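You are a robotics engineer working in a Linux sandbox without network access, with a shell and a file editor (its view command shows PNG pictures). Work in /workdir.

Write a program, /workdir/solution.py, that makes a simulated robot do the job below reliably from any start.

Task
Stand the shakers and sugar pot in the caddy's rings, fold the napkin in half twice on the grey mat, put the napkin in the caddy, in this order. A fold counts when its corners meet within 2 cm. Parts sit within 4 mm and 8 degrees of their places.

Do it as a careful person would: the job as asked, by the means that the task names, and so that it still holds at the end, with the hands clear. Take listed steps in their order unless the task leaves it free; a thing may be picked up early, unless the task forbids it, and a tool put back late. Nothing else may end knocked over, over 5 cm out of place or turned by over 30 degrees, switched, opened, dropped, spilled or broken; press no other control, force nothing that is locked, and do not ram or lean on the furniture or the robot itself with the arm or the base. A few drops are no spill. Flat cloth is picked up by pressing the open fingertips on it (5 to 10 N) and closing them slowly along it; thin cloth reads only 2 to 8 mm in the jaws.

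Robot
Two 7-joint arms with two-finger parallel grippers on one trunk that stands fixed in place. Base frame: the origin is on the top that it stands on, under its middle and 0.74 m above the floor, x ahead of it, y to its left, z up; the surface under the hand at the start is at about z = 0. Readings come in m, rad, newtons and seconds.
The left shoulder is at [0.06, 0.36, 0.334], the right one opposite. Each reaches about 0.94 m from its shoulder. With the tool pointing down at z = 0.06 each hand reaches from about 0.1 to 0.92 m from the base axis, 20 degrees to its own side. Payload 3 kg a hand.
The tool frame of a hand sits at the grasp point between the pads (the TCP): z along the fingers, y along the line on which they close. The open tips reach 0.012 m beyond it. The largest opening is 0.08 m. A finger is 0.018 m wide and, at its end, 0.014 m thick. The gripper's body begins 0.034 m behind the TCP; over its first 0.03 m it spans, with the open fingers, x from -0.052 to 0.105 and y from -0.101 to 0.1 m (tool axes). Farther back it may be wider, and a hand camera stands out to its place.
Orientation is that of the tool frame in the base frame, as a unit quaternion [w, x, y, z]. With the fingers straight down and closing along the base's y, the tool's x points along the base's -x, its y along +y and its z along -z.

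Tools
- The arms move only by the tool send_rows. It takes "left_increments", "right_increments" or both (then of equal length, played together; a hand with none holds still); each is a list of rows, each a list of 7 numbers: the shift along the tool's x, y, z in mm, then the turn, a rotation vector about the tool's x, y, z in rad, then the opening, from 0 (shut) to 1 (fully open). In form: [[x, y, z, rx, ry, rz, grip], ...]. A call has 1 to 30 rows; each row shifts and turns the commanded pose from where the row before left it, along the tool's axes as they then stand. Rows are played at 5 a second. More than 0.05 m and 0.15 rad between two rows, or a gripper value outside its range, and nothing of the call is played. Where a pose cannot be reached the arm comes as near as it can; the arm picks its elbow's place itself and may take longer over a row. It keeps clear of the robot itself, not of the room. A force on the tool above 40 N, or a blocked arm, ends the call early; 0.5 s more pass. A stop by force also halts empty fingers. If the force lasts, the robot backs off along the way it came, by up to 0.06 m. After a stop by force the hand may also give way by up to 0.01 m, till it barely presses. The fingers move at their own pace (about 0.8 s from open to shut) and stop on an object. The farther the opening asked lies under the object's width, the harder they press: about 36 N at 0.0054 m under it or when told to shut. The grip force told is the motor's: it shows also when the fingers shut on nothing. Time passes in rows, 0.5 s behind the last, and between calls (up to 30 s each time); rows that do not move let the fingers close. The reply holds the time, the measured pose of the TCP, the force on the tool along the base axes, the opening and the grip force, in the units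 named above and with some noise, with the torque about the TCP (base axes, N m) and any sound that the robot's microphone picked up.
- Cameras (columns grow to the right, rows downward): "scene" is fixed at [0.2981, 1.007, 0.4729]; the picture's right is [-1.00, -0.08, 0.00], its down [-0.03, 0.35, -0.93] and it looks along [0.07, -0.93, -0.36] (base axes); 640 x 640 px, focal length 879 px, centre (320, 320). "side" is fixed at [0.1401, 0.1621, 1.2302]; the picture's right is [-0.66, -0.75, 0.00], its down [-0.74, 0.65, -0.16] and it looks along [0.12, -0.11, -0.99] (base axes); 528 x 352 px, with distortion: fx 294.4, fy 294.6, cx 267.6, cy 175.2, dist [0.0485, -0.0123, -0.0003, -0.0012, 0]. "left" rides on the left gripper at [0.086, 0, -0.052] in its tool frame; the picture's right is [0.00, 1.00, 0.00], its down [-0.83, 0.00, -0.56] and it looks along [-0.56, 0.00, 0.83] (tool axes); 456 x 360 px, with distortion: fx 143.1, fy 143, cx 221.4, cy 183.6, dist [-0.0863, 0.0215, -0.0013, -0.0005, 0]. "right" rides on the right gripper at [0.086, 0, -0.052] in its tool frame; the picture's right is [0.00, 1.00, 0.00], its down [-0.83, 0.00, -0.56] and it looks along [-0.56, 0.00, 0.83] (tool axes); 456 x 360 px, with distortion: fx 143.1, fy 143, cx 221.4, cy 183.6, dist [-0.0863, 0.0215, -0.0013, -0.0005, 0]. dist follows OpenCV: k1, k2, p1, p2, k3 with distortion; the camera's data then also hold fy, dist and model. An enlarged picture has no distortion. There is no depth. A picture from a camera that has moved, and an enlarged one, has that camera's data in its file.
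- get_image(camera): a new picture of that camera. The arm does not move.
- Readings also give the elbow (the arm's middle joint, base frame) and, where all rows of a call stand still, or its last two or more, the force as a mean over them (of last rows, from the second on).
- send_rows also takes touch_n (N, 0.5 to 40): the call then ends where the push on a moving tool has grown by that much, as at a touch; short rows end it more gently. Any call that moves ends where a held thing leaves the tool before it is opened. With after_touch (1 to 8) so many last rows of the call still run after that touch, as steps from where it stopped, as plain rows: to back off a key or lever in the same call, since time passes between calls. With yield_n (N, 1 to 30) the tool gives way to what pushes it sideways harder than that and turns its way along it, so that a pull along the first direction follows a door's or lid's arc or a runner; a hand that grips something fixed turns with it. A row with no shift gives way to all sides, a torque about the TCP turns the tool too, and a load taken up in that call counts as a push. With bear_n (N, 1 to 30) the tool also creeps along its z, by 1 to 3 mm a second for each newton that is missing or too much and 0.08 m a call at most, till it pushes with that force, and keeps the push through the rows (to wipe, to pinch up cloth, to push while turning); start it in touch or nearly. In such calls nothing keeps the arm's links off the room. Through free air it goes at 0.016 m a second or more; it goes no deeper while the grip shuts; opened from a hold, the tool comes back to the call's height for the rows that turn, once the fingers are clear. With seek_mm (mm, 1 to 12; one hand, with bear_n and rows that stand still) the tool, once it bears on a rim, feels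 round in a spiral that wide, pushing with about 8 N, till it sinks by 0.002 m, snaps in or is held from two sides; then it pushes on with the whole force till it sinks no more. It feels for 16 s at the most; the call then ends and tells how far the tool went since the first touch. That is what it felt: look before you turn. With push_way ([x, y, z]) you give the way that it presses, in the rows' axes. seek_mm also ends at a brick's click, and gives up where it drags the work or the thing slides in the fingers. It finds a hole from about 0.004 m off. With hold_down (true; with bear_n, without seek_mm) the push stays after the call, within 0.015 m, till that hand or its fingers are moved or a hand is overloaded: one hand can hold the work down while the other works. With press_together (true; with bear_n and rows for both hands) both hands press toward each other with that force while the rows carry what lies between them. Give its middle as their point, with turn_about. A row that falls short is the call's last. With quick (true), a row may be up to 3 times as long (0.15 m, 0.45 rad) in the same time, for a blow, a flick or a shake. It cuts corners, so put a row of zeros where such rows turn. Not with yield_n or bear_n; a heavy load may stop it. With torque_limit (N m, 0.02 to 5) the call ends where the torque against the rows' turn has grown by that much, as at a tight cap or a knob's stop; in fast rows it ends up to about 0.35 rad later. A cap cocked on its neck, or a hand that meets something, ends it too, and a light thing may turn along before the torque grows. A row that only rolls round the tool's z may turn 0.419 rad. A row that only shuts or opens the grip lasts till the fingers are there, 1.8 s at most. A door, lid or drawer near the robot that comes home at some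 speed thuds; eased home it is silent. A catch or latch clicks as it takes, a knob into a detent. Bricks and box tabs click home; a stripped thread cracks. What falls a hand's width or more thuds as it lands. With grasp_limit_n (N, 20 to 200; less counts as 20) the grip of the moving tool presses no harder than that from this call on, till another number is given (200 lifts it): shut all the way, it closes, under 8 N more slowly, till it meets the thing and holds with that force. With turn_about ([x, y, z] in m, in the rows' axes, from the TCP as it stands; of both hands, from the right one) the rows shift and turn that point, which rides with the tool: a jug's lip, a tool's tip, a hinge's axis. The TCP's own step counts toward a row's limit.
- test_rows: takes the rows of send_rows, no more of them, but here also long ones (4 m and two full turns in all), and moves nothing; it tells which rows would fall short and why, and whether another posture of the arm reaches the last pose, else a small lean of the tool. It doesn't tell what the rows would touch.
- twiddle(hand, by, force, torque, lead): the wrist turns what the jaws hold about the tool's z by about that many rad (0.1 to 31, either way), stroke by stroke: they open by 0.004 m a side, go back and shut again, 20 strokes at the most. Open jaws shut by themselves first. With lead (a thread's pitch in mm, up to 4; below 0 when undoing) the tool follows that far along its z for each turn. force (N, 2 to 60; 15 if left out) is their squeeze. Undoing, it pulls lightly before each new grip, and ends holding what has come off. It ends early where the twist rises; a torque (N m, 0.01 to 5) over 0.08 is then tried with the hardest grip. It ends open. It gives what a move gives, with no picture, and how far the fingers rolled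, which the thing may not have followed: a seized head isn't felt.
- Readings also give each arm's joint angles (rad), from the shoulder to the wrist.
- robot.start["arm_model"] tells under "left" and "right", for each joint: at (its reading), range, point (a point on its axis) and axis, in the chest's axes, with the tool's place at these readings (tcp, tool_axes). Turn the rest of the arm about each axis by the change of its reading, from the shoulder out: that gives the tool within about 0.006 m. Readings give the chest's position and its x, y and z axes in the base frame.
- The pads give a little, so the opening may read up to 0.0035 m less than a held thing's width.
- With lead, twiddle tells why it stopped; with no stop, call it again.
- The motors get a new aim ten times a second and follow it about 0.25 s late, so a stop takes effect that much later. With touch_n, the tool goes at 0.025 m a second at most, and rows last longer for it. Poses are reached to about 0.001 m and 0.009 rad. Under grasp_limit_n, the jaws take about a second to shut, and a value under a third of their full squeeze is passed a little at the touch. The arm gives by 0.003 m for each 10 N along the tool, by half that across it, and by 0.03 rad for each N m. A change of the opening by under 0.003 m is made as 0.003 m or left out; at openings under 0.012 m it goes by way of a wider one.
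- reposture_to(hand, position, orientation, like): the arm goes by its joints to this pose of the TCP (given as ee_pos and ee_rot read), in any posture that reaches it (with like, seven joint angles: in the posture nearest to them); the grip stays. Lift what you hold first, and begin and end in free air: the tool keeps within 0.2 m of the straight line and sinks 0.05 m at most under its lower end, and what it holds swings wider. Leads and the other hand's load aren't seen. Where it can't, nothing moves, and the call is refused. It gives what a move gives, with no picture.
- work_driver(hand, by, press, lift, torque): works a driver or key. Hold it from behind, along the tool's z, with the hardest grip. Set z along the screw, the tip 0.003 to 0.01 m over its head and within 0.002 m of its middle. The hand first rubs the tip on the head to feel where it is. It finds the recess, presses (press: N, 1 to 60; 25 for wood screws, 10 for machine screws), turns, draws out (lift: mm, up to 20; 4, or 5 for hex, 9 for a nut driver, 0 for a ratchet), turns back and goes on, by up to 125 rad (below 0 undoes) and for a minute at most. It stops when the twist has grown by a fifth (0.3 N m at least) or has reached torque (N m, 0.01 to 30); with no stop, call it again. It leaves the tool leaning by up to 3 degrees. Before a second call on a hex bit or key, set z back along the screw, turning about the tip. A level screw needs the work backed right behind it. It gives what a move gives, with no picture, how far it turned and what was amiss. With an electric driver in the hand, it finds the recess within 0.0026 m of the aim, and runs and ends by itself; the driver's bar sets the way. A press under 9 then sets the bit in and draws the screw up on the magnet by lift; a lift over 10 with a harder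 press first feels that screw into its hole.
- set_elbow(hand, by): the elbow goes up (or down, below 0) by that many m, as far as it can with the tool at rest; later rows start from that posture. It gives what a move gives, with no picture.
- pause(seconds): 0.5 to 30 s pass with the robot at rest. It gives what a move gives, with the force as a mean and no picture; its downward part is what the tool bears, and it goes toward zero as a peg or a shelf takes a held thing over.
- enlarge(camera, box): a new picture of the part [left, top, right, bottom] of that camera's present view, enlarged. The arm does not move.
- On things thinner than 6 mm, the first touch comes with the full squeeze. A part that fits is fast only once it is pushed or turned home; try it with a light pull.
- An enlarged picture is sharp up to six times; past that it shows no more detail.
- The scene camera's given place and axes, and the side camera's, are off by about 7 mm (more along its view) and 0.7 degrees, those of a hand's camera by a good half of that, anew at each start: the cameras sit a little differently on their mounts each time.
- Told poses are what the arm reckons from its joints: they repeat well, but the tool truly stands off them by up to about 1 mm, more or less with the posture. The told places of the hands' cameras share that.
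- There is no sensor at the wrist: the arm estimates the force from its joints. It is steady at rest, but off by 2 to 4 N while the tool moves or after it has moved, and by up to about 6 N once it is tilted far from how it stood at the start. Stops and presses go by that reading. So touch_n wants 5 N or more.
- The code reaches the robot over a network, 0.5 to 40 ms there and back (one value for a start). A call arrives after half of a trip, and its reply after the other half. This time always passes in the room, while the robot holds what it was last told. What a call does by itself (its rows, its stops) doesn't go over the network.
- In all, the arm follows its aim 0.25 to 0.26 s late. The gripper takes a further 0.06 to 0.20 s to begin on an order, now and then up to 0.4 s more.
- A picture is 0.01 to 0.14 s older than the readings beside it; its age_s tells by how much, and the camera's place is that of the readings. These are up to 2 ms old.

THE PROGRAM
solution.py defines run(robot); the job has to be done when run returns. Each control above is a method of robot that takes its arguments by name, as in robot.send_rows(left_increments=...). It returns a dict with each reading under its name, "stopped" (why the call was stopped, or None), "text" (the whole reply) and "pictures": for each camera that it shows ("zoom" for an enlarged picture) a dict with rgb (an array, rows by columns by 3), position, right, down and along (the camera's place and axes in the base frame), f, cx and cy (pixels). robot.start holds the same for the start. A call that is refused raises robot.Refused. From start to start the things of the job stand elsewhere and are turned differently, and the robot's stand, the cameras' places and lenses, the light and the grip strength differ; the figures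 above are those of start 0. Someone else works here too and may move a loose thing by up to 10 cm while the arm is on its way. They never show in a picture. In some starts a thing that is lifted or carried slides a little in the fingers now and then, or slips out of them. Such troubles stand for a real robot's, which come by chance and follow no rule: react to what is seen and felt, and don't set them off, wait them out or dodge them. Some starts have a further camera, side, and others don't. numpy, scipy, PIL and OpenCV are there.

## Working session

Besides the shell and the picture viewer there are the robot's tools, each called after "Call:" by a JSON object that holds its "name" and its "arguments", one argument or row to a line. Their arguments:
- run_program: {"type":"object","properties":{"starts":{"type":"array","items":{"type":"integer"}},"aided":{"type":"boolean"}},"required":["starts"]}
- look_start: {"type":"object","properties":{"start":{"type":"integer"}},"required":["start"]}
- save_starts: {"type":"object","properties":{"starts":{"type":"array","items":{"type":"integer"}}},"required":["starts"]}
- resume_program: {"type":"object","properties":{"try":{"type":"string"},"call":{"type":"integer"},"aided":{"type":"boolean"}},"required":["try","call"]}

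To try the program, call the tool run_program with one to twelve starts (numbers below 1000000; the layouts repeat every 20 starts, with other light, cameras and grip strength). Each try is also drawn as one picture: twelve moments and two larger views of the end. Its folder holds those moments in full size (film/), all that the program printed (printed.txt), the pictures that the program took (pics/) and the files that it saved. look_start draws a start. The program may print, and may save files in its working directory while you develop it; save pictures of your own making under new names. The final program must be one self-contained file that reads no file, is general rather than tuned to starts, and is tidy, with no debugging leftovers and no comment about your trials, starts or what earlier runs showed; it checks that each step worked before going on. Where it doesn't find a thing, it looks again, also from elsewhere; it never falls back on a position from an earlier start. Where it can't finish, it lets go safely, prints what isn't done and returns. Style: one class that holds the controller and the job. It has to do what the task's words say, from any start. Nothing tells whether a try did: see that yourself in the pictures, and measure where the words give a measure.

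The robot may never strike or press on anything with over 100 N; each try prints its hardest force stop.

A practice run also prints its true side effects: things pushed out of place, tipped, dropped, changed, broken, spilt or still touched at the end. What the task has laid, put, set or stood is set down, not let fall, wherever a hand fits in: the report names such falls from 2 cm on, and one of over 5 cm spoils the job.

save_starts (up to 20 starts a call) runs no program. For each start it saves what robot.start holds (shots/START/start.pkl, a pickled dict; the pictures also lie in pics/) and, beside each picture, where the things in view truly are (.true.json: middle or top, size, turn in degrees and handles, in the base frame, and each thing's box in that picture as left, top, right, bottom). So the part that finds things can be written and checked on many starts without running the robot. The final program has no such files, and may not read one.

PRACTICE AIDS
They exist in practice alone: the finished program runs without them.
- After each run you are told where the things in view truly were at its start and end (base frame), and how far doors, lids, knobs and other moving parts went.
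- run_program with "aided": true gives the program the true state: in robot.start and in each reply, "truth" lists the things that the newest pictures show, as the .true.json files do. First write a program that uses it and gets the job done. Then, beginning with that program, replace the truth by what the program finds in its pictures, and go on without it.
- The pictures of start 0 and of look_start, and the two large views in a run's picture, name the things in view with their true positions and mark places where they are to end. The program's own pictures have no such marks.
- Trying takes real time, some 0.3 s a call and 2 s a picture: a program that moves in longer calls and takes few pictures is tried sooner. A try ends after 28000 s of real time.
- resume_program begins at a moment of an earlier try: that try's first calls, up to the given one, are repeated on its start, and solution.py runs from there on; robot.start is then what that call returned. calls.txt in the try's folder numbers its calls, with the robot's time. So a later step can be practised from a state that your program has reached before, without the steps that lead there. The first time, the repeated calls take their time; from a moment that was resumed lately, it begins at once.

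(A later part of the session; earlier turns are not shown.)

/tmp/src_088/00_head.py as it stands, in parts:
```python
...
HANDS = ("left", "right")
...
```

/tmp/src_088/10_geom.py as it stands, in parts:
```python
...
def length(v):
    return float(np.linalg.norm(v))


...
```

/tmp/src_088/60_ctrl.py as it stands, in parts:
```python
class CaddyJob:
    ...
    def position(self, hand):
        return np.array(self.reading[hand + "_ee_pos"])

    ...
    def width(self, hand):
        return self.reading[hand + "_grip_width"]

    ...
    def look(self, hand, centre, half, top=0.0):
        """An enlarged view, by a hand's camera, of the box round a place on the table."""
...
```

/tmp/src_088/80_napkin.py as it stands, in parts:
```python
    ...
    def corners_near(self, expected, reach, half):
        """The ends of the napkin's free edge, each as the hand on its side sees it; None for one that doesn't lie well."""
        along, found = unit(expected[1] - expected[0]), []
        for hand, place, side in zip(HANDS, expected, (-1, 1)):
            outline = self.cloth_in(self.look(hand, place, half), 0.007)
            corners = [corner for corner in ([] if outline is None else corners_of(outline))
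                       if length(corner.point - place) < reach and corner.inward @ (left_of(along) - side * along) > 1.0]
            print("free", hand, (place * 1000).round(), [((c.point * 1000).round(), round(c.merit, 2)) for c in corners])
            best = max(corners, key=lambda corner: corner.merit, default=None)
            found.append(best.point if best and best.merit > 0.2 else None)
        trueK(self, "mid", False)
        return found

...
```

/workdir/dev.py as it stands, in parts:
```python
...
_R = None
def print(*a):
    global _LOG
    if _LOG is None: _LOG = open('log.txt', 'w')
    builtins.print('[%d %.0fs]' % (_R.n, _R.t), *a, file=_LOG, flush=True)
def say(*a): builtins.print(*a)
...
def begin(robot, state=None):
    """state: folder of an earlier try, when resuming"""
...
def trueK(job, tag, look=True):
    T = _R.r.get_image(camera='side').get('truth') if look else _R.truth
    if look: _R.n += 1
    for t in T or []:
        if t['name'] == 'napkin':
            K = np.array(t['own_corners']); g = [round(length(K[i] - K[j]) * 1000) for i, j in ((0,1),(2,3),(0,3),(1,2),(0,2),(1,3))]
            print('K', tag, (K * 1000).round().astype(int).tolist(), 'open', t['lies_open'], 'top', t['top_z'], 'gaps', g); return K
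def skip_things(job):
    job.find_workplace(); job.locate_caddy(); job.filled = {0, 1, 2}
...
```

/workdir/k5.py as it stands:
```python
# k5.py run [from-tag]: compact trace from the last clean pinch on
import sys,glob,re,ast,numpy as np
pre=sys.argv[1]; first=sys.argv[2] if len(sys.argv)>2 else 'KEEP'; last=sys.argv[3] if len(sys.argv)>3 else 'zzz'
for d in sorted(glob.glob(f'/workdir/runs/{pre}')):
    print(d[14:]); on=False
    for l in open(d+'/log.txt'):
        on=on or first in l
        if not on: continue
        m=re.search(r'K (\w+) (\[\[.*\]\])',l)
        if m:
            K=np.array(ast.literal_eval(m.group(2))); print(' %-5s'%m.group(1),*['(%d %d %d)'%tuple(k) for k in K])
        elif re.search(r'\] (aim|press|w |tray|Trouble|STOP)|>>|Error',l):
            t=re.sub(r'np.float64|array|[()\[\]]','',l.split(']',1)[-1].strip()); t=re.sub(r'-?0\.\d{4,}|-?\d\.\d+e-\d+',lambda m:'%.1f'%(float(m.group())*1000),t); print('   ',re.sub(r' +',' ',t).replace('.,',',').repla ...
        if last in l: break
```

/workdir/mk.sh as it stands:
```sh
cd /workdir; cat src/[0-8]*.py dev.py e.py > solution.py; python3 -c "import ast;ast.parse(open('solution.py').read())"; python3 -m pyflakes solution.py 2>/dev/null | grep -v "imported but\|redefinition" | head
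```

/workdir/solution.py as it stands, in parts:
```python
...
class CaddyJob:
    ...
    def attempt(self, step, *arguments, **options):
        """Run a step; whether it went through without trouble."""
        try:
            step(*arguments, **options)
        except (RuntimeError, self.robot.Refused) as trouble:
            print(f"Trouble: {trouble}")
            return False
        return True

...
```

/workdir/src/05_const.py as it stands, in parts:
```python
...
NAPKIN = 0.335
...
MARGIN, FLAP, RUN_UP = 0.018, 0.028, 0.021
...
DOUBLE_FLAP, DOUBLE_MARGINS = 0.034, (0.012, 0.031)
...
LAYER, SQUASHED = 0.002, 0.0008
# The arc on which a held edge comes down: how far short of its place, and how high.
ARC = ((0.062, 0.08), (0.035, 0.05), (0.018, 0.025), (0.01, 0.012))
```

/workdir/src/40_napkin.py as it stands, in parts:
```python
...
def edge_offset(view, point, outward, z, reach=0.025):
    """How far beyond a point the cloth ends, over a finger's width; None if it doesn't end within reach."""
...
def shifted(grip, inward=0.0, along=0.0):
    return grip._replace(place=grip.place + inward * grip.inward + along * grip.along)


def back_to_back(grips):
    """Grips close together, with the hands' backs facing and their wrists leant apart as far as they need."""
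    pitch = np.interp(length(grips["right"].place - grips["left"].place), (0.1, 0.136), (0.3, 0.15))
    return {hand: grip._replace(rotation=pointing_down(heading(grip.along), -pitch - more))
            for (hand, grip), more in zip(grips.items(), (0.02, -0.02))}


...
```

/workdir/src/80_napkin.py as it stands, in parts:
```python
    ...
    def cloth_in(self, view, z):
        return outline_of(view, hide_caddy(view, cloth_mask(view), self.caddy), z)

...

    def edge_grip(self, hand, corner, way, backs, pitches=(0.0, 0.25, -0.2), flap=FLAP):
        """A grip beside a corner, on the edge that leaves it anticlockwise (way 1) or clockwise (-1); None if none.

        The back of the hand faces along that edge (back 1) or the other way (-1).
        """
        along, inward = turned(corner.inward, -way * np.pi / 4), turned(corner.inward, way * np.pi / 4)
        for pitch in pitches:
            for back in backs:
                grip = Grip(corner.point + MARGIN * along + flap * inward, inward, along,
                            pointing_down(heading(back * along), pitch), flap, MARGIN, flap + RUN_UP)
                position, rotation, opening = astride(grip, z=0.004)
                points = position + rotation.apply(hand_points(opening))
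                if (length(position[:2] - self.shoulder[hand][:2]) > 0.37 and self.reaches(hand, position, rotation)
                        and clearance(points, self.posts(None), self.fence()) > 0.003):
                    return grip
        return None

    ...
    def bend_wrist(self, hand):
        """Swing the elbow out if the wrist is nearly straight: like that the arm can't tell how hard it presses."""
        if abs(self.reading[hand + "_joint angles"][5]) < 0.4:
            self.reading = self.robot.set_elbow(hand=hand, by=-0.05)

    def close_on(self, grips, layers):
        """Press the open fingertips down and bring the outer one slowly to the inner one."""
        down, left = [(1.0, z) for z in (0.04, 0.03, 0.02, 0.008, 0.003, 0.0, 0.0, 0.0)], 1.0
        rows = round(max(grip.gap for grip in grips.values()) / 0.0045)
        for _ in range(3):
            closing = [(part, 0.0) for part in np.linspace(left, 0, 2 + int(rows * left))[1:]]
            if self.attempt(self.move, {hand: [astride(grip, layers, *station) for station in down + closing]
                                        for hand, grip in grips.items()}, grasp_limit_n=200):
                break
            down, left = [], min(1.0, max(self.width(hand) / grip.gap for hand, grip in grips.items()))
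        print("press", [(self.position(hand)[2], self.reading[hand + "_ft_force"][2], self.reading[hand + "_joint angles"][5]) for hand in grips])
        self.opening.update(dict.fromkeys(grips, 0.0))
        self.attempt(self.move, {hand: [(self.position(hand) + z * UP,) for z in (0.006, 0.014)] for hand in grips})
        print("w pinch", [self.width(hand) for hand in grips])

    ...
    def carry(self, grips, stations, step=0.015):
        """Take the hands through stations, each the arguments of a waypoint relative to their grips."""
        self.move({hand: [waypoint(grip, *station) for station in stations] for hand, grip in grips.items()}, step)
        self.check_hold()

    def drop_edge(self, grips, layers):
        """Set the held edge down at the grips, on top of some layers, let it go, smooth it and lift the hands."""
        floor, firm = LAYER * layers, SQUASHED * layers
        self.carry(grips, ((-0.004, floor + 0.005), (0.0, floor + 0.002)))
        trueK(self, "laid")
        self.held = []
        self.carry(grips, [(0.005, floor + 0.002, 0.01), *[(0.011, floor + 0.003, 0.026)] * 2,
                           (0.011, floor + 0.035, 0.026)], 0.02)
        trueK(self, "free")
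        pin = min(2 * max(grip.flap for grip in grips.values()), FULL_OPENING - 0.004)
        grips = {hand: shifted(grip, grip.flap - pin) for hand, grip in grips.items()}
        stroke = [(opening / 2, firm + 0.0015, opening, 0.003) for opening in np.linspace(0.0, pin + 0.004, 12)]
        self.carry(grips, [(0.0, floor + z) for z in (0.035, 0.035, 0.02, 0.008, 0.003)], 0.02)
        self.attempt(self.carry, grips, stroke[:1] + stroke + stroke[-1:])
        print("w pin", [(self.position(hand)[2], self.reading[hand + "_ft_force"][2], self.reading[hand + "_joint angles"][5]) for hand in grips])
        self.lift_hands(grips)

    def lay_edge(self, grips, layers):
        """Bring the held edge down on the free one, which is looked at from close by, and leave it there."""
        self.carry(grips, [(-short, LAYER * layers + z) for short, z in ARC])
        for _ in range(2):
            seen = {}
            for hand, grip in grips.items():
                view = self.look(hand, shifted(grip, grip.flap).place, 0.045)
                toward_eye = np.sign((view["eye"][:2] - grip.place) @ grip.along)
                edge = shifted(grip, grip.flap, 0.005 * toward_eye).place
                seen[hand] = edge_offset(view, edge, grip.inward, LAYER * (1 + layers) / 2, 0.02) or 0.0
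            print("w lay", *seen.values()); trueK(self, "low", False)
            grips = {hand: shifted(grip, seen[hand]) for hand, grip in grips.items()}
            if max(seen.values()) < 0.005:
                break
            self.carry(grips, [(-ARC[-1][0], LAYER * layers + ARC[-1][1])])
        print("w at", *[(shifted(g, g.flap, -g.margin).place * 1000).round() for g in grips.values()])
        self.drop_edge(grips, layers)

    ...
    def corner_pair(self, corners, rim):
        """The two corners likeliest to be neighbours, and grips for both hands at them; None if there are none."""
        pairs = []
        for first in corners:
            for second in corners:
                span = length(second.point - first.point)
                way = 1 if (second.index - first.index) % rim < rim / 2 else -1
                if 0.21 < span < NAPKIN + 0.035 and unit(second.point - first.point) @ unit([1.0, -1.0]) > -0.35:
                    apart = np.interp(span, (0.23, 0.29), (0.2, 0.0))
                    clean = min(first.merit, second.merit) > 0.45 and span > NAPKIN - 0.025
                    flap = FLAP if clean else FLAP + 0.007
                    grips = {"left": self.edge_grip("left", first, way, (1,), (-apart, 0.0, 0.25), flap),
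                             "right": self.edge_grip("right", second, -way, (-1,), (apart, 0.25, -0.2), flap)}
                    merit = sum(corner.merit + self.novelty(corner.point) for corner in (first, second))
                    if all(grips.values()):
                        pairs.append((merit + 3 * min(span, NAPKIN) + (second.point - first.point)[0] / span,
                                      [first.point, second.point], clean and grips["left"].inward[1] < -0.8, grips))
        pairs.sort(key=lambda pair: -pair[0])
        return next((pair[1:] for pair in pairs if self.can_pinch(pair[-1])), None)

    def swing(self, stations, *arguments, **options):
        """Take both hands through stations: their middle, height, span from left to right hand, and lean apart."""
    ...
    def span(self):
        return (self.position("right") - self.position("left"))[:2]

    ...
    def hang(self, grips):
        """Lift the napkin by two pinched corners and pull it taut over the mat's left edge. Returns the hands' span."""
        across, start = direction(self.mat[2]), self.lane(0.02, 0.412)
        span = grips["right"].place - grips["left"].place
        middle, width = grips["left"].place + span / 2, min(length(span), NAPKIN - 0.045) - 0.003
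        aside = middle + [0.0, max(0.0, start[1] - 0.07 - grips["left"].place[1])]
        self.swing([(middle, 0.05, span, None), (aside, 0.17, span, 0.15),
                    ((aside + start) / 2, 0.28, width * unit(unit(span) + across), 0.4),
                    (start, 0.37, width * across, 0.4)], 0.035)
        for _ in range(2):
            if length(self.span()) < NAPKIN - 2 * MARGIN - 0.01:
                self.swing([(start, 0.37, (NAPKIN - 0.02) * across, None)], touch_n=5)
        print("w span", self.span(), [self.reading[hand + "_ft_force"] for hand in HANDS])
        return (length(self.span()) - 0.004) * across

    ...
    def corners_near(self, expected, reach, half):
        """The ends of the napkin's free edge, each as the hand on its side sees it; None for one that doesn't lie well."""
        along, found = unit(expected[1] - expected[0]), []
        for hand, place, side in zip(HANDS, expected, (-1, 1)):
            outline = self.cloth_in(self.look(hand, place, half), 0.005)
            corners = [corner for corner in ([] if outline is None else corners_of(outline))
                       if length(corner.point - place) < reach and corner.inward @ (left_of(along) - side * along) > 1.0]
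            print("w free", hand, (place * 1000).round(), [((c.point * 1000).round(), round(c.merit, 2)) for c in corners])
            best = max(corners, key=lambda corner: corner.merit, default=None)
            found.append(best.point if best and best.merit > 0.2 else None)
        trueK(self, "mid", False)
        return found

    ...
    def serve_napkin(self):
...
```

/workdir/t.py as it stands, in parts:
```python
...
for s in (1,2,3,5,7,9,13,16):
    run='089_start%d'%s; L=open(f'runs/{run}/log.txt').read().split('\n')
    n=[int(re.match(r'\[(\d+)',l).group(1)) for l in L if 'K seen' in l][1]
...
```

View /workdir/v/m.png

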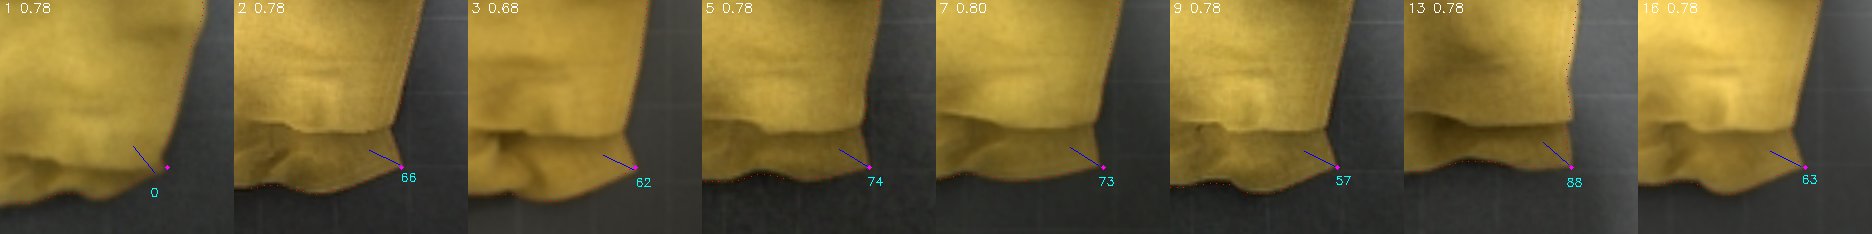

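```bash
cd /workdir; cat >> dev.py <<'EOF'
def layout(job):
    import json
    me = np.array(_R.start['left_ee_pos'] + _R.start['right_ee_pos'])
    T = sorted(tuple(t['middle'][:2]) for t in _R.start['truth'] if t['name'] in ('shaker', 'sugar pot'))
    def d(k):
        S = [t['middle'][:2] for f in ('scene', 'left', 'right') for t in _things(k, f) if t['name'] in ('shaker', 'sugar pot')]
        return sum(min(length(np.subtract(a, b)) for b in S) for a in T)
    def _things(k, f):
        j = json.load(open('/workdir/shots/%d/pics/000_%s.true.json' % (k, f))); return j if isinstance(j, list) else j['things']
    return min(range(20), key=d)
EOF
head -c 300 shots/3/pics/000_scene.true.json; ls shots/3/pics; grep -o "'truth'.\{0,10\}" dev.py | head -2
python3 - <<'EOF'
p='/workdir/src/05_const.py'; s=open(p).read()
s=s.replace("ARC = ((0.062, 0.08), (0.035, 0.05), (0.018, 0.025), (0.01, 0.012))","ARC = ((0.07, 0.112), (0.044, 0.082), (0.02, 0.047), (0.006, 0.022), (0.001, 0.012))")
open(p,'w').write(s)
p='/workdir/src/40_napkin.py'; s=open(p).read()
s=s.replace("(0.1, 0.136), (0.3, 0.15))","(0.1, 0.15), (0.33, 0.13))")
open(p,'w').write(s)
p='/workdir/src/80_napkin.py'; s=open(p).read()
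s=s.replace("""        if abs(self.reading[hand + "_joint angles"][5]) < 0.4:""","""        if hand == "right" and abs(self.reading[hand + "_joint angles"][5]) < 0.3:""")
s=s.replace("((-0.004, floor + 0.005), (0.0, floor + 0.002))","((0.0, floor + 0.007), (0.0, floor + 0.002))")
a=s.index("        self.carry(grips, [(-short, LAYER * layers + z) for short, z in ARC])"); b=s.index('        print("w at"')
s=s[:a]+'''        for arc in (ARC, ARC[-2:0:-1] + ARC[2:]):
            self.carry(grips, [(-short, LAYER * layers + z) for short, z in arc])
            seen = {}
            for hand, grip in grips.items():
                view = self.look(hand, shifted(grip, grip.flap).place, 0.045)
                toward_eye = np.sign((view["eye"][:2] - grip.place) @ grip.along)
                edge = shifted(grip, grip.flap, 0.005 * toward_eye).place
                seen[hand] = edge_offset(view, edge, grip.inward, LAYER * (1 + layers) / 2, 0.02) or 0.0
            print("w lay", *seen.values()); trueK(self, "low", False)
            grips = {hand: shifted(grip, seen[hand]) for hand, grip in grips.items()}
            if max(seen.values()) < 0.005:
                break
'''+s[b:]
s=s.replace("self.cloth_in(self.look(hand, place, half), 0.005)","self.cloth_in(self.look(hand, place, half), 0.007)")
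s=s.replace("""        print("w pinch", [self.width(hand) for hand in grips])""","""        print("w pinch", [self.width(hand) for hand in grips]); print("tcp", [self.position(h).tolist() for h in HANDS])""")
s=s.replace("pitches=(0.0, 0.25, -0.2), flap=FLAP):","pitches=(0.0, 0.25, -0.2), flap=FLAP, margin=MARGIN):").replace("corner.point + MARGIN * along + flap * inward","corner.point + margin * along + flap * inward").replace("pitch), flap, MARGIN, flap + RUN_UP)","pitch), flap, margin, flap + RUN_UP)")
s=s.replace("flap = FLAP if clean else FLAP + 0.007","flap, margin = CLEAN if clean else (FLAP + 0.007, MARGIN)").replace("0.25), flap),","0.25), flap, margin),").replace("-0.2), flap)}","-0.2), flap, margin)}")
s=s.replace("""        for _ in range(2):
            if length(self.span()) < NAPKIN - 2 * MARGIN - 0.01:
                self.swing([(start, 0.37, (NAPKIN - 0.02) * across, None)], touch_n=5)""","""        full = NAPKIN - sum(grip.margin for grip in grips.values())
        for _ in range(2):
            if length(self.span()) < full - 0.008:
                self.swing([(start, 0.37, (full + 0.016) * across, None)], touch_n=5)""")
s=s.replace("min(length(span), NAPKIN - 0.045) - 0.003","min(length(span), full - 0.009) - 0.003")
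s=s.replace("        full = NAPKIN - sum(grip.margin for grip in grips.values())\n","").replace("""        span = grips["right"].place - grips["left"].place
        middle, width""","""        span, full = grips["right"].place - grips["left"].place, NAPKIN - sum(grip.margin for grip in grips.values())
        middle, width""")
open(p,'w').write(s)
EOF
cat > e.py <<'EOF'
F1 = [(.028, .009), (.035, .009), (.035, .018), (.035, .03)]
F2 = [(.028, (.012, .031)), (.04, (.012, .031)), (.034, (.012, .014))]
@guarded
def run(robot):
    global CLEAN, DOUBLE_FLAP, DOUBLE_MARGINS
    job = begin(robot); k = [0, 2, 3, 4, 5, 6, 7, 8, 9, 10, 11, 12].index(layout(job))
    CLEAN = F1[k % 4]; DOUBLE_FLAP, DOUBLE_MARGINS = F2[k % 3]; print("VAR", CLEAN, F2[k % 3])
    skip_things(job); job.serve_napkin()
EOF
sh mk.sh
```

```text
{"time_s": 0.0, "things": [{"name": "shaker", "centre": [0.132, 0.166, 0.037], "size": [0.034, 0.033, 0.073], "yaw": 78.0, "tilt": 0, "foot_top_z": [0.0, 0.073], "box": [534, 377, 569, 444]}, {"name": "shaker", "centre": [0.346, 0.255, 0.037], "size": [0.034, 0.033, 0.073], "yaw": 122.0, "tilt": 0, 000_left.json
000_left.png
000_left.true.json
000_right.json
000_right.png
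000_right.true.json
000_scene.json
000_scene.png
000_scene.true.json
000_side.json
000_side.png
000_side.true.json
'truth'); s.job =
'truth'): s.truth
```

```bash
cd /workdir; python3 - <<'EOF'
s=open('dev.py').read()
s=s[:s.index('def layout(job)')]+'''def layout(job):
    import json
    T = [t['centre'][:2] for t in _R.start['truth'] if t['name'] in ('shaker', 'sugar pot')]
    def d(k):
        S = [t['centre'][:2] for f in ('scene', 'left', 'right') for t in json.load(open('/workdir/shots/%d/pics/000_%s.true.json' % (k, f)))['things'] if t['name'] in ('shaker', 'sugar pot')]
        return sum(min(length(np.subtract(a, b)) for b in S) for a in T)
    return min(range(20), key=d)
'''
open('dev.py','w').write(s)
EOF
sh mk.sh; python3 - <<'EOF'
import pickle,re
exec(open('/workdir/solution.py').read())
class R: pass
for k in (2,7,16):
    _R=R(); _R.start=pickle.load(open(f'/workdir/runs/089_start{k}/start.pkl','rb')); say(k,layout(None))
EOF
cat > st.py <<'EOF'
# st.py run: one line per start: pinch 1 (corner-tcp L,R) | fold 1 (B-A, C-D) | pinch 2 | fold 2 (B,C,D - A) | tray
import sys,glob,re,ast,numpy as np
f=lambda v:'(%d %d %d)'%tuple(np.round(v))
for d in sorted(glob.glob(f'/workdir/runs/{sys.argv[1]}'+'*'),key=lambda d:(d[:17],int(d.split('start')[1]))):
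    L=open(d+'/log.txt').read().split('\n'); E=[]; s=d[23:]; tcp=None
    for l in L:
        m=re.search(r'K (\w+) (\[\[.*\]\])',l)
        if m: E.append((m.group(1),np.array(ast.literal_eval(m.group(2))),tcp))
        if '] tcp ' in l: tcp=np.array(ast.literal_eval(l.split('tcp ')[1]))*1000
        if '] VAR' in l: s+=' '+re.sub(r'0\.0|[(), ]+',' ',l.split('VAR')[1]).replace('  ',' ').strip()+':'
    tags=[e[0] for e in E]; s+=' n%d'%tags.count('seen0')
    if 'seen1' in tags:
        i=len(tags)-1-tags[::-1].index('seen1'); h=max(j for j in range(i) if tags[j]=='held'); K,T=E[h][1:]
        B=np.argmin(np.linalg.norm(K-T[0],axis=1)); C=np.argmin(np.linalg.norm(K-T[1],axis=1)); A,D=sorted(set(range(4))-{B,C},key=lambda j:E[i][1][j,0])[:2]
        if '-p' in sys.argv: s+=' p'+f(K[B]-T[0])+f(K[C]-T[1])
        K=E[i][1]; s+=' F1'+f(K[B]-K[A])+f(K[C]-K[D])
        for t,K,T in E[i+1:]:
            sp=np.linalg.norm(K[:,None]-K,axis=2).max()
            if t=='held' and '-p' in sys.argv and sp>200: s+=' p'+f(K[C]-T[1])+f(K[D]-T[1])
            if t=='seen2': s+=' |'+''.join(f(K[j]-K[A]) for j in (B,C,D))+' %d'%sp
    tr=[l.split('Trouble:')[1][:60] for l in L if 'Trouble' in l]
    print(s,*(['T%d'%len(tr),tr[-1]] if tr else []))
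EOF
```

```text
2 2
7 7
16 16
```

Call:
{"name": "run_program", "arguments": {
  "starts": [0,2,3,4,5,6,7,8,9,10,11,12],
  "aided": true
}}

```text
start 0: the program ran to its end; ended at 219 s after 121 calls; force stops 0; side effects: none; picture: runs/090_start0/film.png
truly, at the start (base frame, m): shaker middle [0.137, 0.21, 0.037], turned 102.0 degrees; shaker middle [0.464, 0.287, 0.037], turned 108.0 degrees; sugar pot middle [0.249, 0.316, 0.037], turned 91.0 degrees; napkin middle [0.276, 0.108, 0.014], its own corners [[0.219, 0.187, 0.001], [0.19, 0.031, 0.001], [0.351, 0.022, 0.001], [0.353, 0.205, 0.001]], 30% lying open; grey mat top [0.4, -0.285, 0.0], turned 90.0 degrees; caddy top [0.575, 0.125, 0.005], turned 90.0 degrees; caddy middle [0.544, 0.125, 0.013], turned 90.0 degrees
truly, at the end (base frame, m): shaker middle [0.137, 0.21, 0.037], turned 102.0 degrees; shaker middle [0.464, 0.287, 0.037], turned 108.0 degrees; sugar pot middle [0.249, 0.316, 0.037], turned 91.0 degrees; napkin middle [0.586, 0.119, 0.016], its own corners [[0.547, 0.015, 0.01], [0.576, 0.053, 0.018], [0.529, 0.043, 0.007], [0.538, 0.061, 0.016]], 23% lying open; grey mat top [0.4, -0.285, 0.0], turned 90.0 degrees; caddy top [0.575, 0.125, 0.005], turned 90.0 degrees; caddy middle [0.544, 0.125, 0.013], turned 90.0 degrees

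start 2: the program ran to its end; ended at 182 s after 104 calls; force stops 0; side effects: none; picture: runs/090_start2/film.png
truly, at the start (base frame, m): shaker middle [0.093, 0.122, 0.037], turned 121.0 degrees; shaker middle [0.362, 0.236, 0.037], turned 91.0 degrees; sugar pot middle [0.284, 0.255, 0.037], turned 125.0 degrees; napkin middle [0.276, 0.108, 0.014], its own corners [[0.219, 0.187, 0.001], [0.19, 0.031, 0.001], [0.351, 0.022, 0.001], [0.353, 0.205, 0.001]], 30% lying open; grey mat top [0.4, -0.285, 0.0], turned 90.0 degrees; caddy top [0.575, 0.125, 0.005], turned 90.0 degrees; caddy middle [0.544, 0.125, 0.013], turned 90.0 degrees
truly, at the end (base frame, m): shaker middle [0.093, 0.122, 0.037], turned 121.0 degrees; shaker middle [0.362, 0.236, 0.037], turned 91.0 degrees; sugar pot middle [0.284, 0.255, 0.037], turned 125.0 degrees; napkin middle [0.48, -0.144, 0.005], its own corners [[0.415, -0.228, 0.004], [0.43, -0.226, 0.006], [0.408, -0.168, 0.001], [0.421, -0.235, 0.003]], 26% lying open; grey mat top [0.4, -0.285, 0.0], turned 90.0 degrees; caddy top [0.575, 0.125, 0.005], turned 90.0 degrees; caddy middle [0.544, 0.125, 0.013], turned 90.0 degrees
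EXC RuntimeError: bad fold

start 3: the program ran to its end; ended at 179 s after 103 calls; force stops 0; side effects: none; picture: runs/090_start3/film.png
truly, at the start (base frame, m): shaker middle [0.132, 0.166, 0.037], turned 78.0 degrees; shaker middle [0.346, 0.255, 0.037], turned 122.0 degrees; sugar pot middle [0.369, 0.358, 0.037], turned 122.0 degrees; napkin middle [0.276, 0.108, 0.014], its own corners [[0.219, 0.187, 0.001], [0.19, 0.031, 0.001], [0.351, 0.022, 0.001], [0.353, 0.205, 0.001]], 30% lying open; grey mat top [0.4, -0.285, 0.0], turned 90.0 degrees; caddy top [0.575, 0.125, 0.005], turned 90.0 degrees; caddy middle [0.544, 0.125, 0.013], turned 90.0 degrees
truly, at the end (base frame, m): shaker middle [0.132, 0.166, 0.037], turned 78.0 degrees; shaker middle [0.346, 0.255, 0.037], turned 122.0 degrees; sugar pot middle [0.369, 0.358, 0.037], turned 122.0 degrees; napkin middle [0.47, -0.192, 0.005], its own corners [[0.374, -0.239, 0.001], [0.374, -0.234, 0.005], [0.367, -0.25, 0.002], [0.403, -0.265, 0.028]], 27% lying open; grey mat top [0.4, -0.285, 0.0], turned 90.0 degrees; caddy top [0.575, 0.125, 0.005], turned 90.0 degrees
EXC RuntimeError: bad fold

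start 4: the program ran to its end; ended at 196 s after 111 calls; force stops 0; side effects: spring napkin is still touched; picture: runs/090_start4/film.png
truly, at the start (base frame, m): shaker middle [0.144, 0.21, 0.037], turned 123.0 degrees; shaker middle [0.272, 0.238, 0.037], turned 83.0 degrees; sugar pot middle [0.324, 0.335, 0.037], turned 128.0 degrees; napkin middle [0.276, 0.108, 0.014], its own corners [[0.219, 0.187, 0.001], [0.19, 0.031, 0.001], [0.351, 0.022, 0.001], [0.353, 0.205, 0.001]], 30% lying open; grey mat top [0.4, -0.285, 0.0], turned 90.0 degrees; caddy top [0.575, 0.125, 0.005], turned 90.0 degrees; caddy middle [0.544, 0.125, 0.013], turned 90.0 degrees
truly, at the end (base frame, m): shaker middle [0.144, 0.21, 0.037], turned 123.0 degrees; shaker middle [0.272, 0.238, 0.037], turned 83.0 degrees; sugar pot middle [0.324, 0.335, 0.037], turned 128.0 degrees; napkin middle [0.462, -0.171, 0.01], its own corners [[0.393, -0.256, 0.004], [0.394, -0.248, 0.005], [0.384, -0.254, 0.011], [0.405, -0.232, 0.011]], 23% lying open; grey mat top [0.4, -0.285, 0.0], turned 90.0 degrees; caddy top [0.575, 0.125, 0.005], turned 90.0 degrees; caddy middle [0.544, 0.125, 0.013], turned 90.0 degrees
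EXC RuntimeError: an arm fell short of its aim

start 5: the program ran to its end; ended at 180 s after 105 calls; force stops 0; side effects: none; picture: runs/090_start5/film.png
truly, at the start (base frame, m): shaker middle [0.239, 0.242, 0.037], turned 112.0 degrees; shaker middle [0.349, 0.246, 0.037], turned 105.0 degrees; sugar pot middle [0.331, 0.344, 0.037], turned 70.0 degrees; napkin middle [0.276, 0.108, 0.014], its own corners [[0.219, 0.187, 0.001], [0.19, 0.031, 0.001], [0.351, 0.022, 0.001], [0.353, 0.205, 0.001]], 30% lying open; grey mat top [0.4, -0.285, 0.0], turned 90.0 degrees; caddy top [0.575, 0.125, 0.005], turned 90.0 degrees; caddy middle [0.544, 0.125, 0.013], turned 90.0 degrees
truly, at the end (base frame, m): shaker middle [0.239, 0.242, 0.037], turned 112.0 degrees; shaker middle [0.349, 0.246, 0.037], turned 105.0 degrees; sugar pot middle [0.331, 0.344, 0.037], turned 70.0 degrees; napkin middle [0.497, -0.159, 0.006], its own corners [[0.413, -0.235, 0.001], [0.411, -0.234, 0.003], [0.422, -0.221, 0.017], [0.554, -0.158, 0.016]], 25% lying open; grey mat top [0.4, -0.285, 0.0], turned 90.0 degrees; caddy top [0.575, 0.125, 0.005], turned 90.0 degrees; caddy middle [0.544, 0.125, 0.013], turned 90.0 degrees
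EXC RuntimeError: bad fold

start 6: the program ran to its end; ended at 221 s after 122 calls; force stops 0; side effects: none; picture: runs/090_start6/film.png
truly, at the start (base frame, m): shaker middle [0.125, 0.162, 0.037], turned 93.0 degrees; shaker middle [0.314, 0.233, 0.037], turned 103.0 degrees; sugar pot middle [0.402, 0.348, 0.037], turned 111.0 degrees; napkin middle [0.276, 0.108, 0.014], its own corners [[0.219, 0.187, 0.001], [0.19, 0.031, 0.001], [0.351, 0.022, 0.001], [0.353, 0.205, 0.001]], 30% lying open; grey mat top [0.4, -0.285, 0.0], turned 90.0 degrees; caddy top [0.575, 0.125, 0.005], turned 90.0 degrees; caddy middle [0.544, 0.125, 0.013], turned 90.0 degrees
truly, at the end (base frame, m): shaker middle [0.125, 0.162, 0.037], turned 93.0 degrees; shaker middle [0.314, 0.233, 0.037], turned 103.0 degrees; sugar pot middle [0.402, 0.348, 0.037], turned 111.0 degrees; napkin middle [0.581, 0.119, 0.013], its own corners [[0.533, 0.02, 0.009], [0.565, 0.027, 0.006], [0.528, 0.028, 0.011], [0.531, 0.051, 0.02]], 23% lying open; grey mat top [0.4, -0.285, 0.0], turned 90.0 degrees; caddy top [0.575, 0.125, 0.005], turned 90.0 degrees; caddy middle [0.544, 0.125, 0.013], turned 90.0 degrees

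start 7: the program ran to its end; ended at 187 s after 108 calls; force stops 0; side effects: none; picture: runs/090_start7/film.png
truly, at the start (base frame, m): shaker middle [0.125, 0.198, 0.037], turned 65.0 degrees; shaker middle [0.417, 0.291, 0.037], turned 123.0 degrees; sugar pot middle [0.284, 0.267, 0.037], turned 100.0 degrees; napkin middle [0.276, 0.108, 0.014], its own corners [[0.219, 0.187, 0.001], [0.19, 0.031, 0.001], [0.351, 0.022, 0.001], [0.353, 0.205, 0.001]], 30% lying open; grey mat top [0.4, -0.285, 0.0], turned 90.0 degrees; caddy top [0.575, 0.125, 0.005], turned 90.0 degrees; caddy middle [0.544, 0.125, 0.013], turned 90.0 degrees
truly, at the end (base frame, m): shaker middle [0.125, 0.198, 0.037], turned 65.0 degrees; shaker middle [0.417, 0.291, 0.037], turned 123.0 degrees; sugar pot middle [0.284, 0.267, 0.037], turned 100.0 degrees; napkin middle [0.479, 0.032, 0.019], its own corners [[0.523, -0.133, 0.001], [0.522, -0.128, 0.015], [0.474, 0.036, 0.025], [0.551, 0.114, 0.012]], 32% lying open; grey mat top [0.4, -0.285, 0.0], turned 90.0 degrees; caddy top [0.575, 0.125, 0.005], turned 90.0 degrees
EXC RuntimeError: bad fold

start 8: the program ran to its end; ended at 216 s after 121 calls; force stops 0; side effects: none; picture: runs/090_start8/film.png
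truly, at the start (base frame, m): shaker middle [0.129, 0.158, 0.037], turned 82.0 degrees; shaker middle [0.294, 0.255, 0.037], turned 126.0 degrees; sugar pot middle [0.411, 0.356, 0.037], turned 107.0 degrees; napkin middle [0.276, 0.108, 0.014], its own corners [[0.219, 0.187, 0.001], [0.19, 0.031, 0.001], [0.351, 0.022, 0.001], [0.353, 0.205, 0.001]], 30% lying open; grey mat top [0.4, -0.285, 0.0], turned 90.0 degrees; caddy top [0.575, 0.125, 0.005], turned 90.0 degrees; caddy middle [0.544, 0.125, 0.013], turned 90.0 degrees
truly, at the end (base frame, m): shaker middle [0.129, 0.158, 0.037], turned 82.0 degrees; shaker middle [0.294, 0.255, 0.037], turned 126.0 degrees; sugar pot middle [0.411, 0.356, 0.037], turned 107.0 degrees; napkin middle [0.594, 0.129, 0.015], its own corners [[0.483, 0.096, 0.028], [0.53, 0.039, 0.006], [0.531, 0.047, 0.007], [0.544, 0.06, 0.019]], 21% lying open; grey mat top [0.4, -0.285, 0.0], turned 90.0 degrees; caddy top [0.575, 0.125, 0.005], turned 90.0 degrees; caddy middle [0.544, 0.125, 0.013], turned 90.0 degrees

start 9: the program ran to its end; ended at 180 s after 105 calls; force stops 0; side effects: none; picture: runs/090_start9/film.png
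truly, at the start (base frame, m): shaker middle [0.17, 0.244, 0.037], turned 77.0 degrees; shaker middle [0.234, 0.257, 0.037], turned 87.0 degrees; sugar pot middle [0.266, 0.326, 0.037], turned 115.0 degrees; napkin middle [0.276, 0.108, 0.014], its own corners [[0.219, 0.187, 0.001], [0.19, 0.031, 0.001], [0.351, 0.022, 0.001], [0.353, 0.205, 0.001]], 30% lying open; grey mat top [0.4, -0.285, 0.0], turned 90.0 degrees; caddy top [0.575, 0.125, 0.005], turned 90.0 degrees; caddy middle [0.544, 0.125, 0.013], turned 90.0 degrees
truly, at the end (base frame, m): shaker middle [0.17, 0.244, 0.037], turned 77.0 degrees; shaker middle [0.234, 0.257, 0.037], turned 87.0 degrees; sugar pot middle [0.266, 0.326, 0.037], turned 115.0 degrees; napkin middle [0.517, -0.154, 0.007], its own corners [[0.429, -0.251, 0.001], [0.431, -0.248, 0.006], [0.438, -0.258, 0.017], [0.609, -0.058, 0.001]], 31% lying open; grey mat top [0.4, -0.285, 0.0], turned 90.0 degrees; caddy top [0.575, 0.125, 0.005], turned 90.0 degrees; caddy middle [0.544, 0.125, 0.013], turned 90.0 degrees
EXC RuntimeError: bad fold

start 10: the program ran to its end; ended at 335 s after 174 calls; force stops 0; side effects: none; picture: runs/090_start10/film.png
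truly, at the start (base frame, m): shaker middle [0.123, 0.161, 0.037], turned 78.0 degrees; shaker middle [0.363, 0.246, 0.037], turned 99.0 degrees; sugar pot middle [0.377, 0.341, 0.037], turned 104.0 degrees; napkin middle [0.276, 0.108, 0.014], its own corners [[0.219, 0.187, 0.001], [0.19, 0.031, 0.001], [0.351, 0.022, 0.001], [0.353, 0.205, 0.001]], 30% lying open; grey mat top [0.4, -0.285, 0.0], turned 90.0 degrees; caddy top [0.575, 0.125, 0.005], turned 90.0 degrees; caddy middle [0.544, 0.125, 0.013], turned 90.0 degrees
truly, at the end (base frame, m): shaker middle [0.123, 0.161, 0.037], turned 78.0 degrees; shaker middle [0.363, 0.246, 0.037], turned 99.0 degrees; sugar pot middle [0.377, 0.341, 0.037], turned 104.0 degrees; napkin middle [0.418, -0.155, 0.004], its own corners [[0.585, -0.25, 0.007], [0.256, -0.237, 0.001], [0.261, -0.228, 0.015], [0.553, -0.229, 0.005]], 50% lying open; grey mat top [0.4, -0.285, 0.0], turned 90.0 degrees; caddy top [0.575, 0.125, 0.005], turned 90.0 degrees; caddy middle [0.544, 0.125, 0.013], turned 90.0 degrees
EXC RuntimeError: the napkin isn't folded and in the caddy

start 11: the program ran to its end; ended at 194 s after 111 calls; force stops 0; side effects: spring napkin is still touched; picture: runs/090_start11/film.png
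truly, at the start (base frame, m): shaker middle [0.244, 0.311, 0.037], turned 69.0 degrees; shaker middle [0.311, 0.247, 0.037], turned 105.0 degrees; sugar pot middle [0.321, 0.332, 0.037], turned 118.0 degrees; napkin middle [0.276, 0.108, 0.014], its own corners [[0.219, 0.187, 0.001], [0.19, 0.031, 0.001], [0.351, 0.022, 0.001], [0.353, 0.205, 0.001]], 30% lying open; grey mat top [0.4, -0.285, 0.0], turned 90.0 degrees; caddy top [0.575, 0.125, 0.005], turned 90.0 degrees; caddy middle [0.544, 0.125, 0.013], turned 90.0 degrees
truly, at the end (base frame, m): shaker middle [0.244, 0.311, 0.037], turned 69.0 degrees; shaker middle [0.311, 0.247, 0.037], turned 105.0 degrees; sugar pot middle [0.321, 0.332, 0.037], turned 118.0 degrees; napkin middle [0.464, -0.156, 0.013], its own corners [[0.412, -0.246, 0.001], [0.411, -0.239, 0.007], [0.419, -0.235, 0.005], [0.433, -0.246, 0.013]], 20% lying open; grey mat top [0.4, -0.285, 0.0], turned 90.0 degrees; caddy top [0.575, 0.125, 0.005], turned 90.0 degrees; caddy middle [0.544, 0.125, 0.013], turned 90.0 degrees
EXC RuntimeError: an arm fell short of its aim

start 12: the program ran to its end; ended at 215 s after 118 calls; force stops 0; side effects: none; picture: runs/090_start12/film.png
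truly, at the start (base frame, m): shaker middle [0.131, 0.253, 0.037], turned 100.0 degrees; shaker middle [0.294, 0.264, 0.037], turned 99.0 degrees; sugar pot middle [0.385, 0.342, 0.037], turned 108.0 degrees; napkin middle [0.276, 0.108, 0.014], its own corners [[0.219, 0.187, 0.001], [0.19, 0.031, 0.001], [0.351, 0.022, 0.001], [0.353, 0.205, 0.001]], 30% lying open; grey mat top [0.4, -0.285, 0.0], turned 90.0 degrees; caddy top [0.575, 0.125, 0.005], turned 90.0 degrees; caddy middle [0.544, 0.125, 0.013], turned 90.0 degrees
truly, at the end (base frame, m): shaker middle [0.131, 0.253, 0.037], turned 100.0 degrees; shaker middle [0.294, 0.264, 0.037], turned 99.0 degrees; sugar pot middle [0.385, 0.342, 0.037], turned 108.0 degrees; napkin middle [0.601, 0.127, 0.014], its own corners [[0.516, 0.033, 0.011], [0.517, 0.041, 0.015], [0.528, 0.049, 0.016], [0.655, 0.171, 0.045]], 22% lying open; grey mat top [0.4, -0.285, 0.0], turned 90.0 degrees; caddy top [0.575, 0.125, 0.005], turned 90.0 degrees; caddy middle [0.544, 0.125, 0.013], turned 90.0 degrees
```

```bash
cd /workdir; python3 st.py 090 -p
```

```text
0 28 09 28 12 31: n3 p(2 0 -14)(16 2 14) F1(13 7 10)(-2 -19 -1) p(12 -24 -8)(0 -9 -15) |(11 3 5)(-9 1 1)(-4 22 4) 24 |(29 38 8)(-18 28 -3)(-9 46 6) 49
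2 35 09 4 12 31: n3 p(-4 0 -12)(2 1 4) F1(15 5 6)(-14 69 1) p(-2 25 10)(25 -13 -17) |(15 2 2)(-7 60 -3)(6 -7 -1) 68 T1  bad fold
3 35 18 34 12 14: n3 p(-19 -1 -13)(16 1 -11) F1(0 11 15)(1 8 3) p(-4 -27 3)(-2 -17 -11) |(0 5 4)(-7 -11 1)(29 -26 27) 48 T1  bad fold
4 35 3 28 12 31: n3 p(-25 9 -10)(27 10 -12) F1(0 8 1)(-4 -15 9) p(12 -24 -7)(1 -6 -21) |(-1 7 1)(-13 -3 6)(8 20 9) 31 T1  an arm fell short of its aim
5 28 09 4 12 31: n3 p(-6 0 -12)(9 0 -11) F1(-2 8 15)(-3 -14 10) p(0 -3 12)(32 -4 -21) |(-2 1 2)(9 14 16)(141 77 15) 162 T1  bad fold
6 35 09 34 12 14: n3 p(-8 0 -13)(8 0 -10) F1(-3 13 7)(-1 -16 9) p(1 -20 -15)(0 0 -15) |(-4 8 -2)(-3 -14 7)(2 11 12) 25 |(32 7 -3)(-5 8 2)(-2 31 11) 43 T1  an arm fell short of its aim
7 35 18 28 12 31: n3 p(-11 3 -4)(11 2 11) F1(5 1 14)(-4 -25 -7) p(-3 -23 -4)(30 8 -17) |(-1 5 14)(-49 169 24)(28 247 11) 248 T1  bad fold
8 35 3 4 12 31: n3 p(-25 10 -11)(30 3 -10) F1(5 5 1)(-10 -19 7) p(-10 -11 18)(-1 -13 -12) |(4 5 -1)(4 10 -2)(21 24 9) 33 |(47 -57 -22)(48 -49 -21)(61 -36 -9) 77
9 28 09 34 12 14: n3 p(-6 1 -13)(10 -1 -10) F1(0 9 14)(2 -1 12) p(-1 -18 -14)(33 1 -24) |(2 3 5)(9 -7 16)(180 193 0) 263 T1  bad fold
10 35 09 28 12 31: n8
11 35 18 4 12 31: n3 p(-16 1 -12)(14 -4 -11) F1(-4 13 14)(-7 -11 8) p(9 -13 -1)(6 -20 -13) |(-3 7 6)(4 12 5)(11 4 13) 17 T1  an arm fell short of its aim
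12 35 3 34 12 14: n3 p(-25 10 -10)(29 4 8) F1(1 7 2)(-2 -16 -1) p(-1 -11 -13)(30 27 -13) |(0 5 1)(7 11 7)(128 146 18) 194 |(1 8 4)(12 16 5)(139 138 34) 198
```

```bash
cd /workdir
for s in 4 11 6; do grep -B3 "Trouble" runs/090_start$s/log.txt | cut -c1-190 | grep -v "pic\|K " | head -4; done; grep "open\|Trouble" runs/090_start10/log.txt | grep -v " K " | cut -c1-50 | tr '\n' ';'; python3 rv.py 12 330 seen1 090_start*
```

```text
[109 195s] tcp [[0.4918, -0.0941, 0.0298], [0.4912, -0.2394, 0.0274]]
[111 196s]    >> carry left hand out of reach, approached as far as the arm can: row 1 (row 1: the arm would meet the other arm; short by 0.003 m and 0.0 rad)
[111 196s] Trouble: an arm fell short of its aim
[109 193s] tcp [[0.4736, -0.075, 0.0291], [0.5026, -0.2078, 0.0288]]
[111 194s]    >> carry left hand out of reach, approached as far as the arm can: row 1 (row 1: the arm would meet the other arm; short by 0.004 m and 0.0 rad)
[111 194s] Trouble: an arm fell short of its aim
[107 186s] w aim [547. -71.] [ 568. -257.]
[108 188s]    >> attempt right hand out of reach, approached as far as the arm can: row 2 (row 2: the arm would meet the other arm; short by 0.005 m and 0.0 rad)
[108 188s] Trouble: an arm fell short of its aim
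[21 36s] open 0.29 [([191, 31], np.float64(0.51)),;[34 59s] open 0.77 [([253, -397], np.float64(0.8));[53 99s] open 0.79 [([317, -389], np.float64(0.7));[68 127s] open 0.7 [([324, -427], np.float64(0.86);[88 166s] open 0.63 [([316, -301], np.float64(0.63;[109 212s] open 0.58 [([265, -367], np.float64(0.8;[128 255s] open 0.64 [([596, -401], np.float64(0.5;[148 295s] open 0.8 [([295, -372], np.float64(0.88;
```

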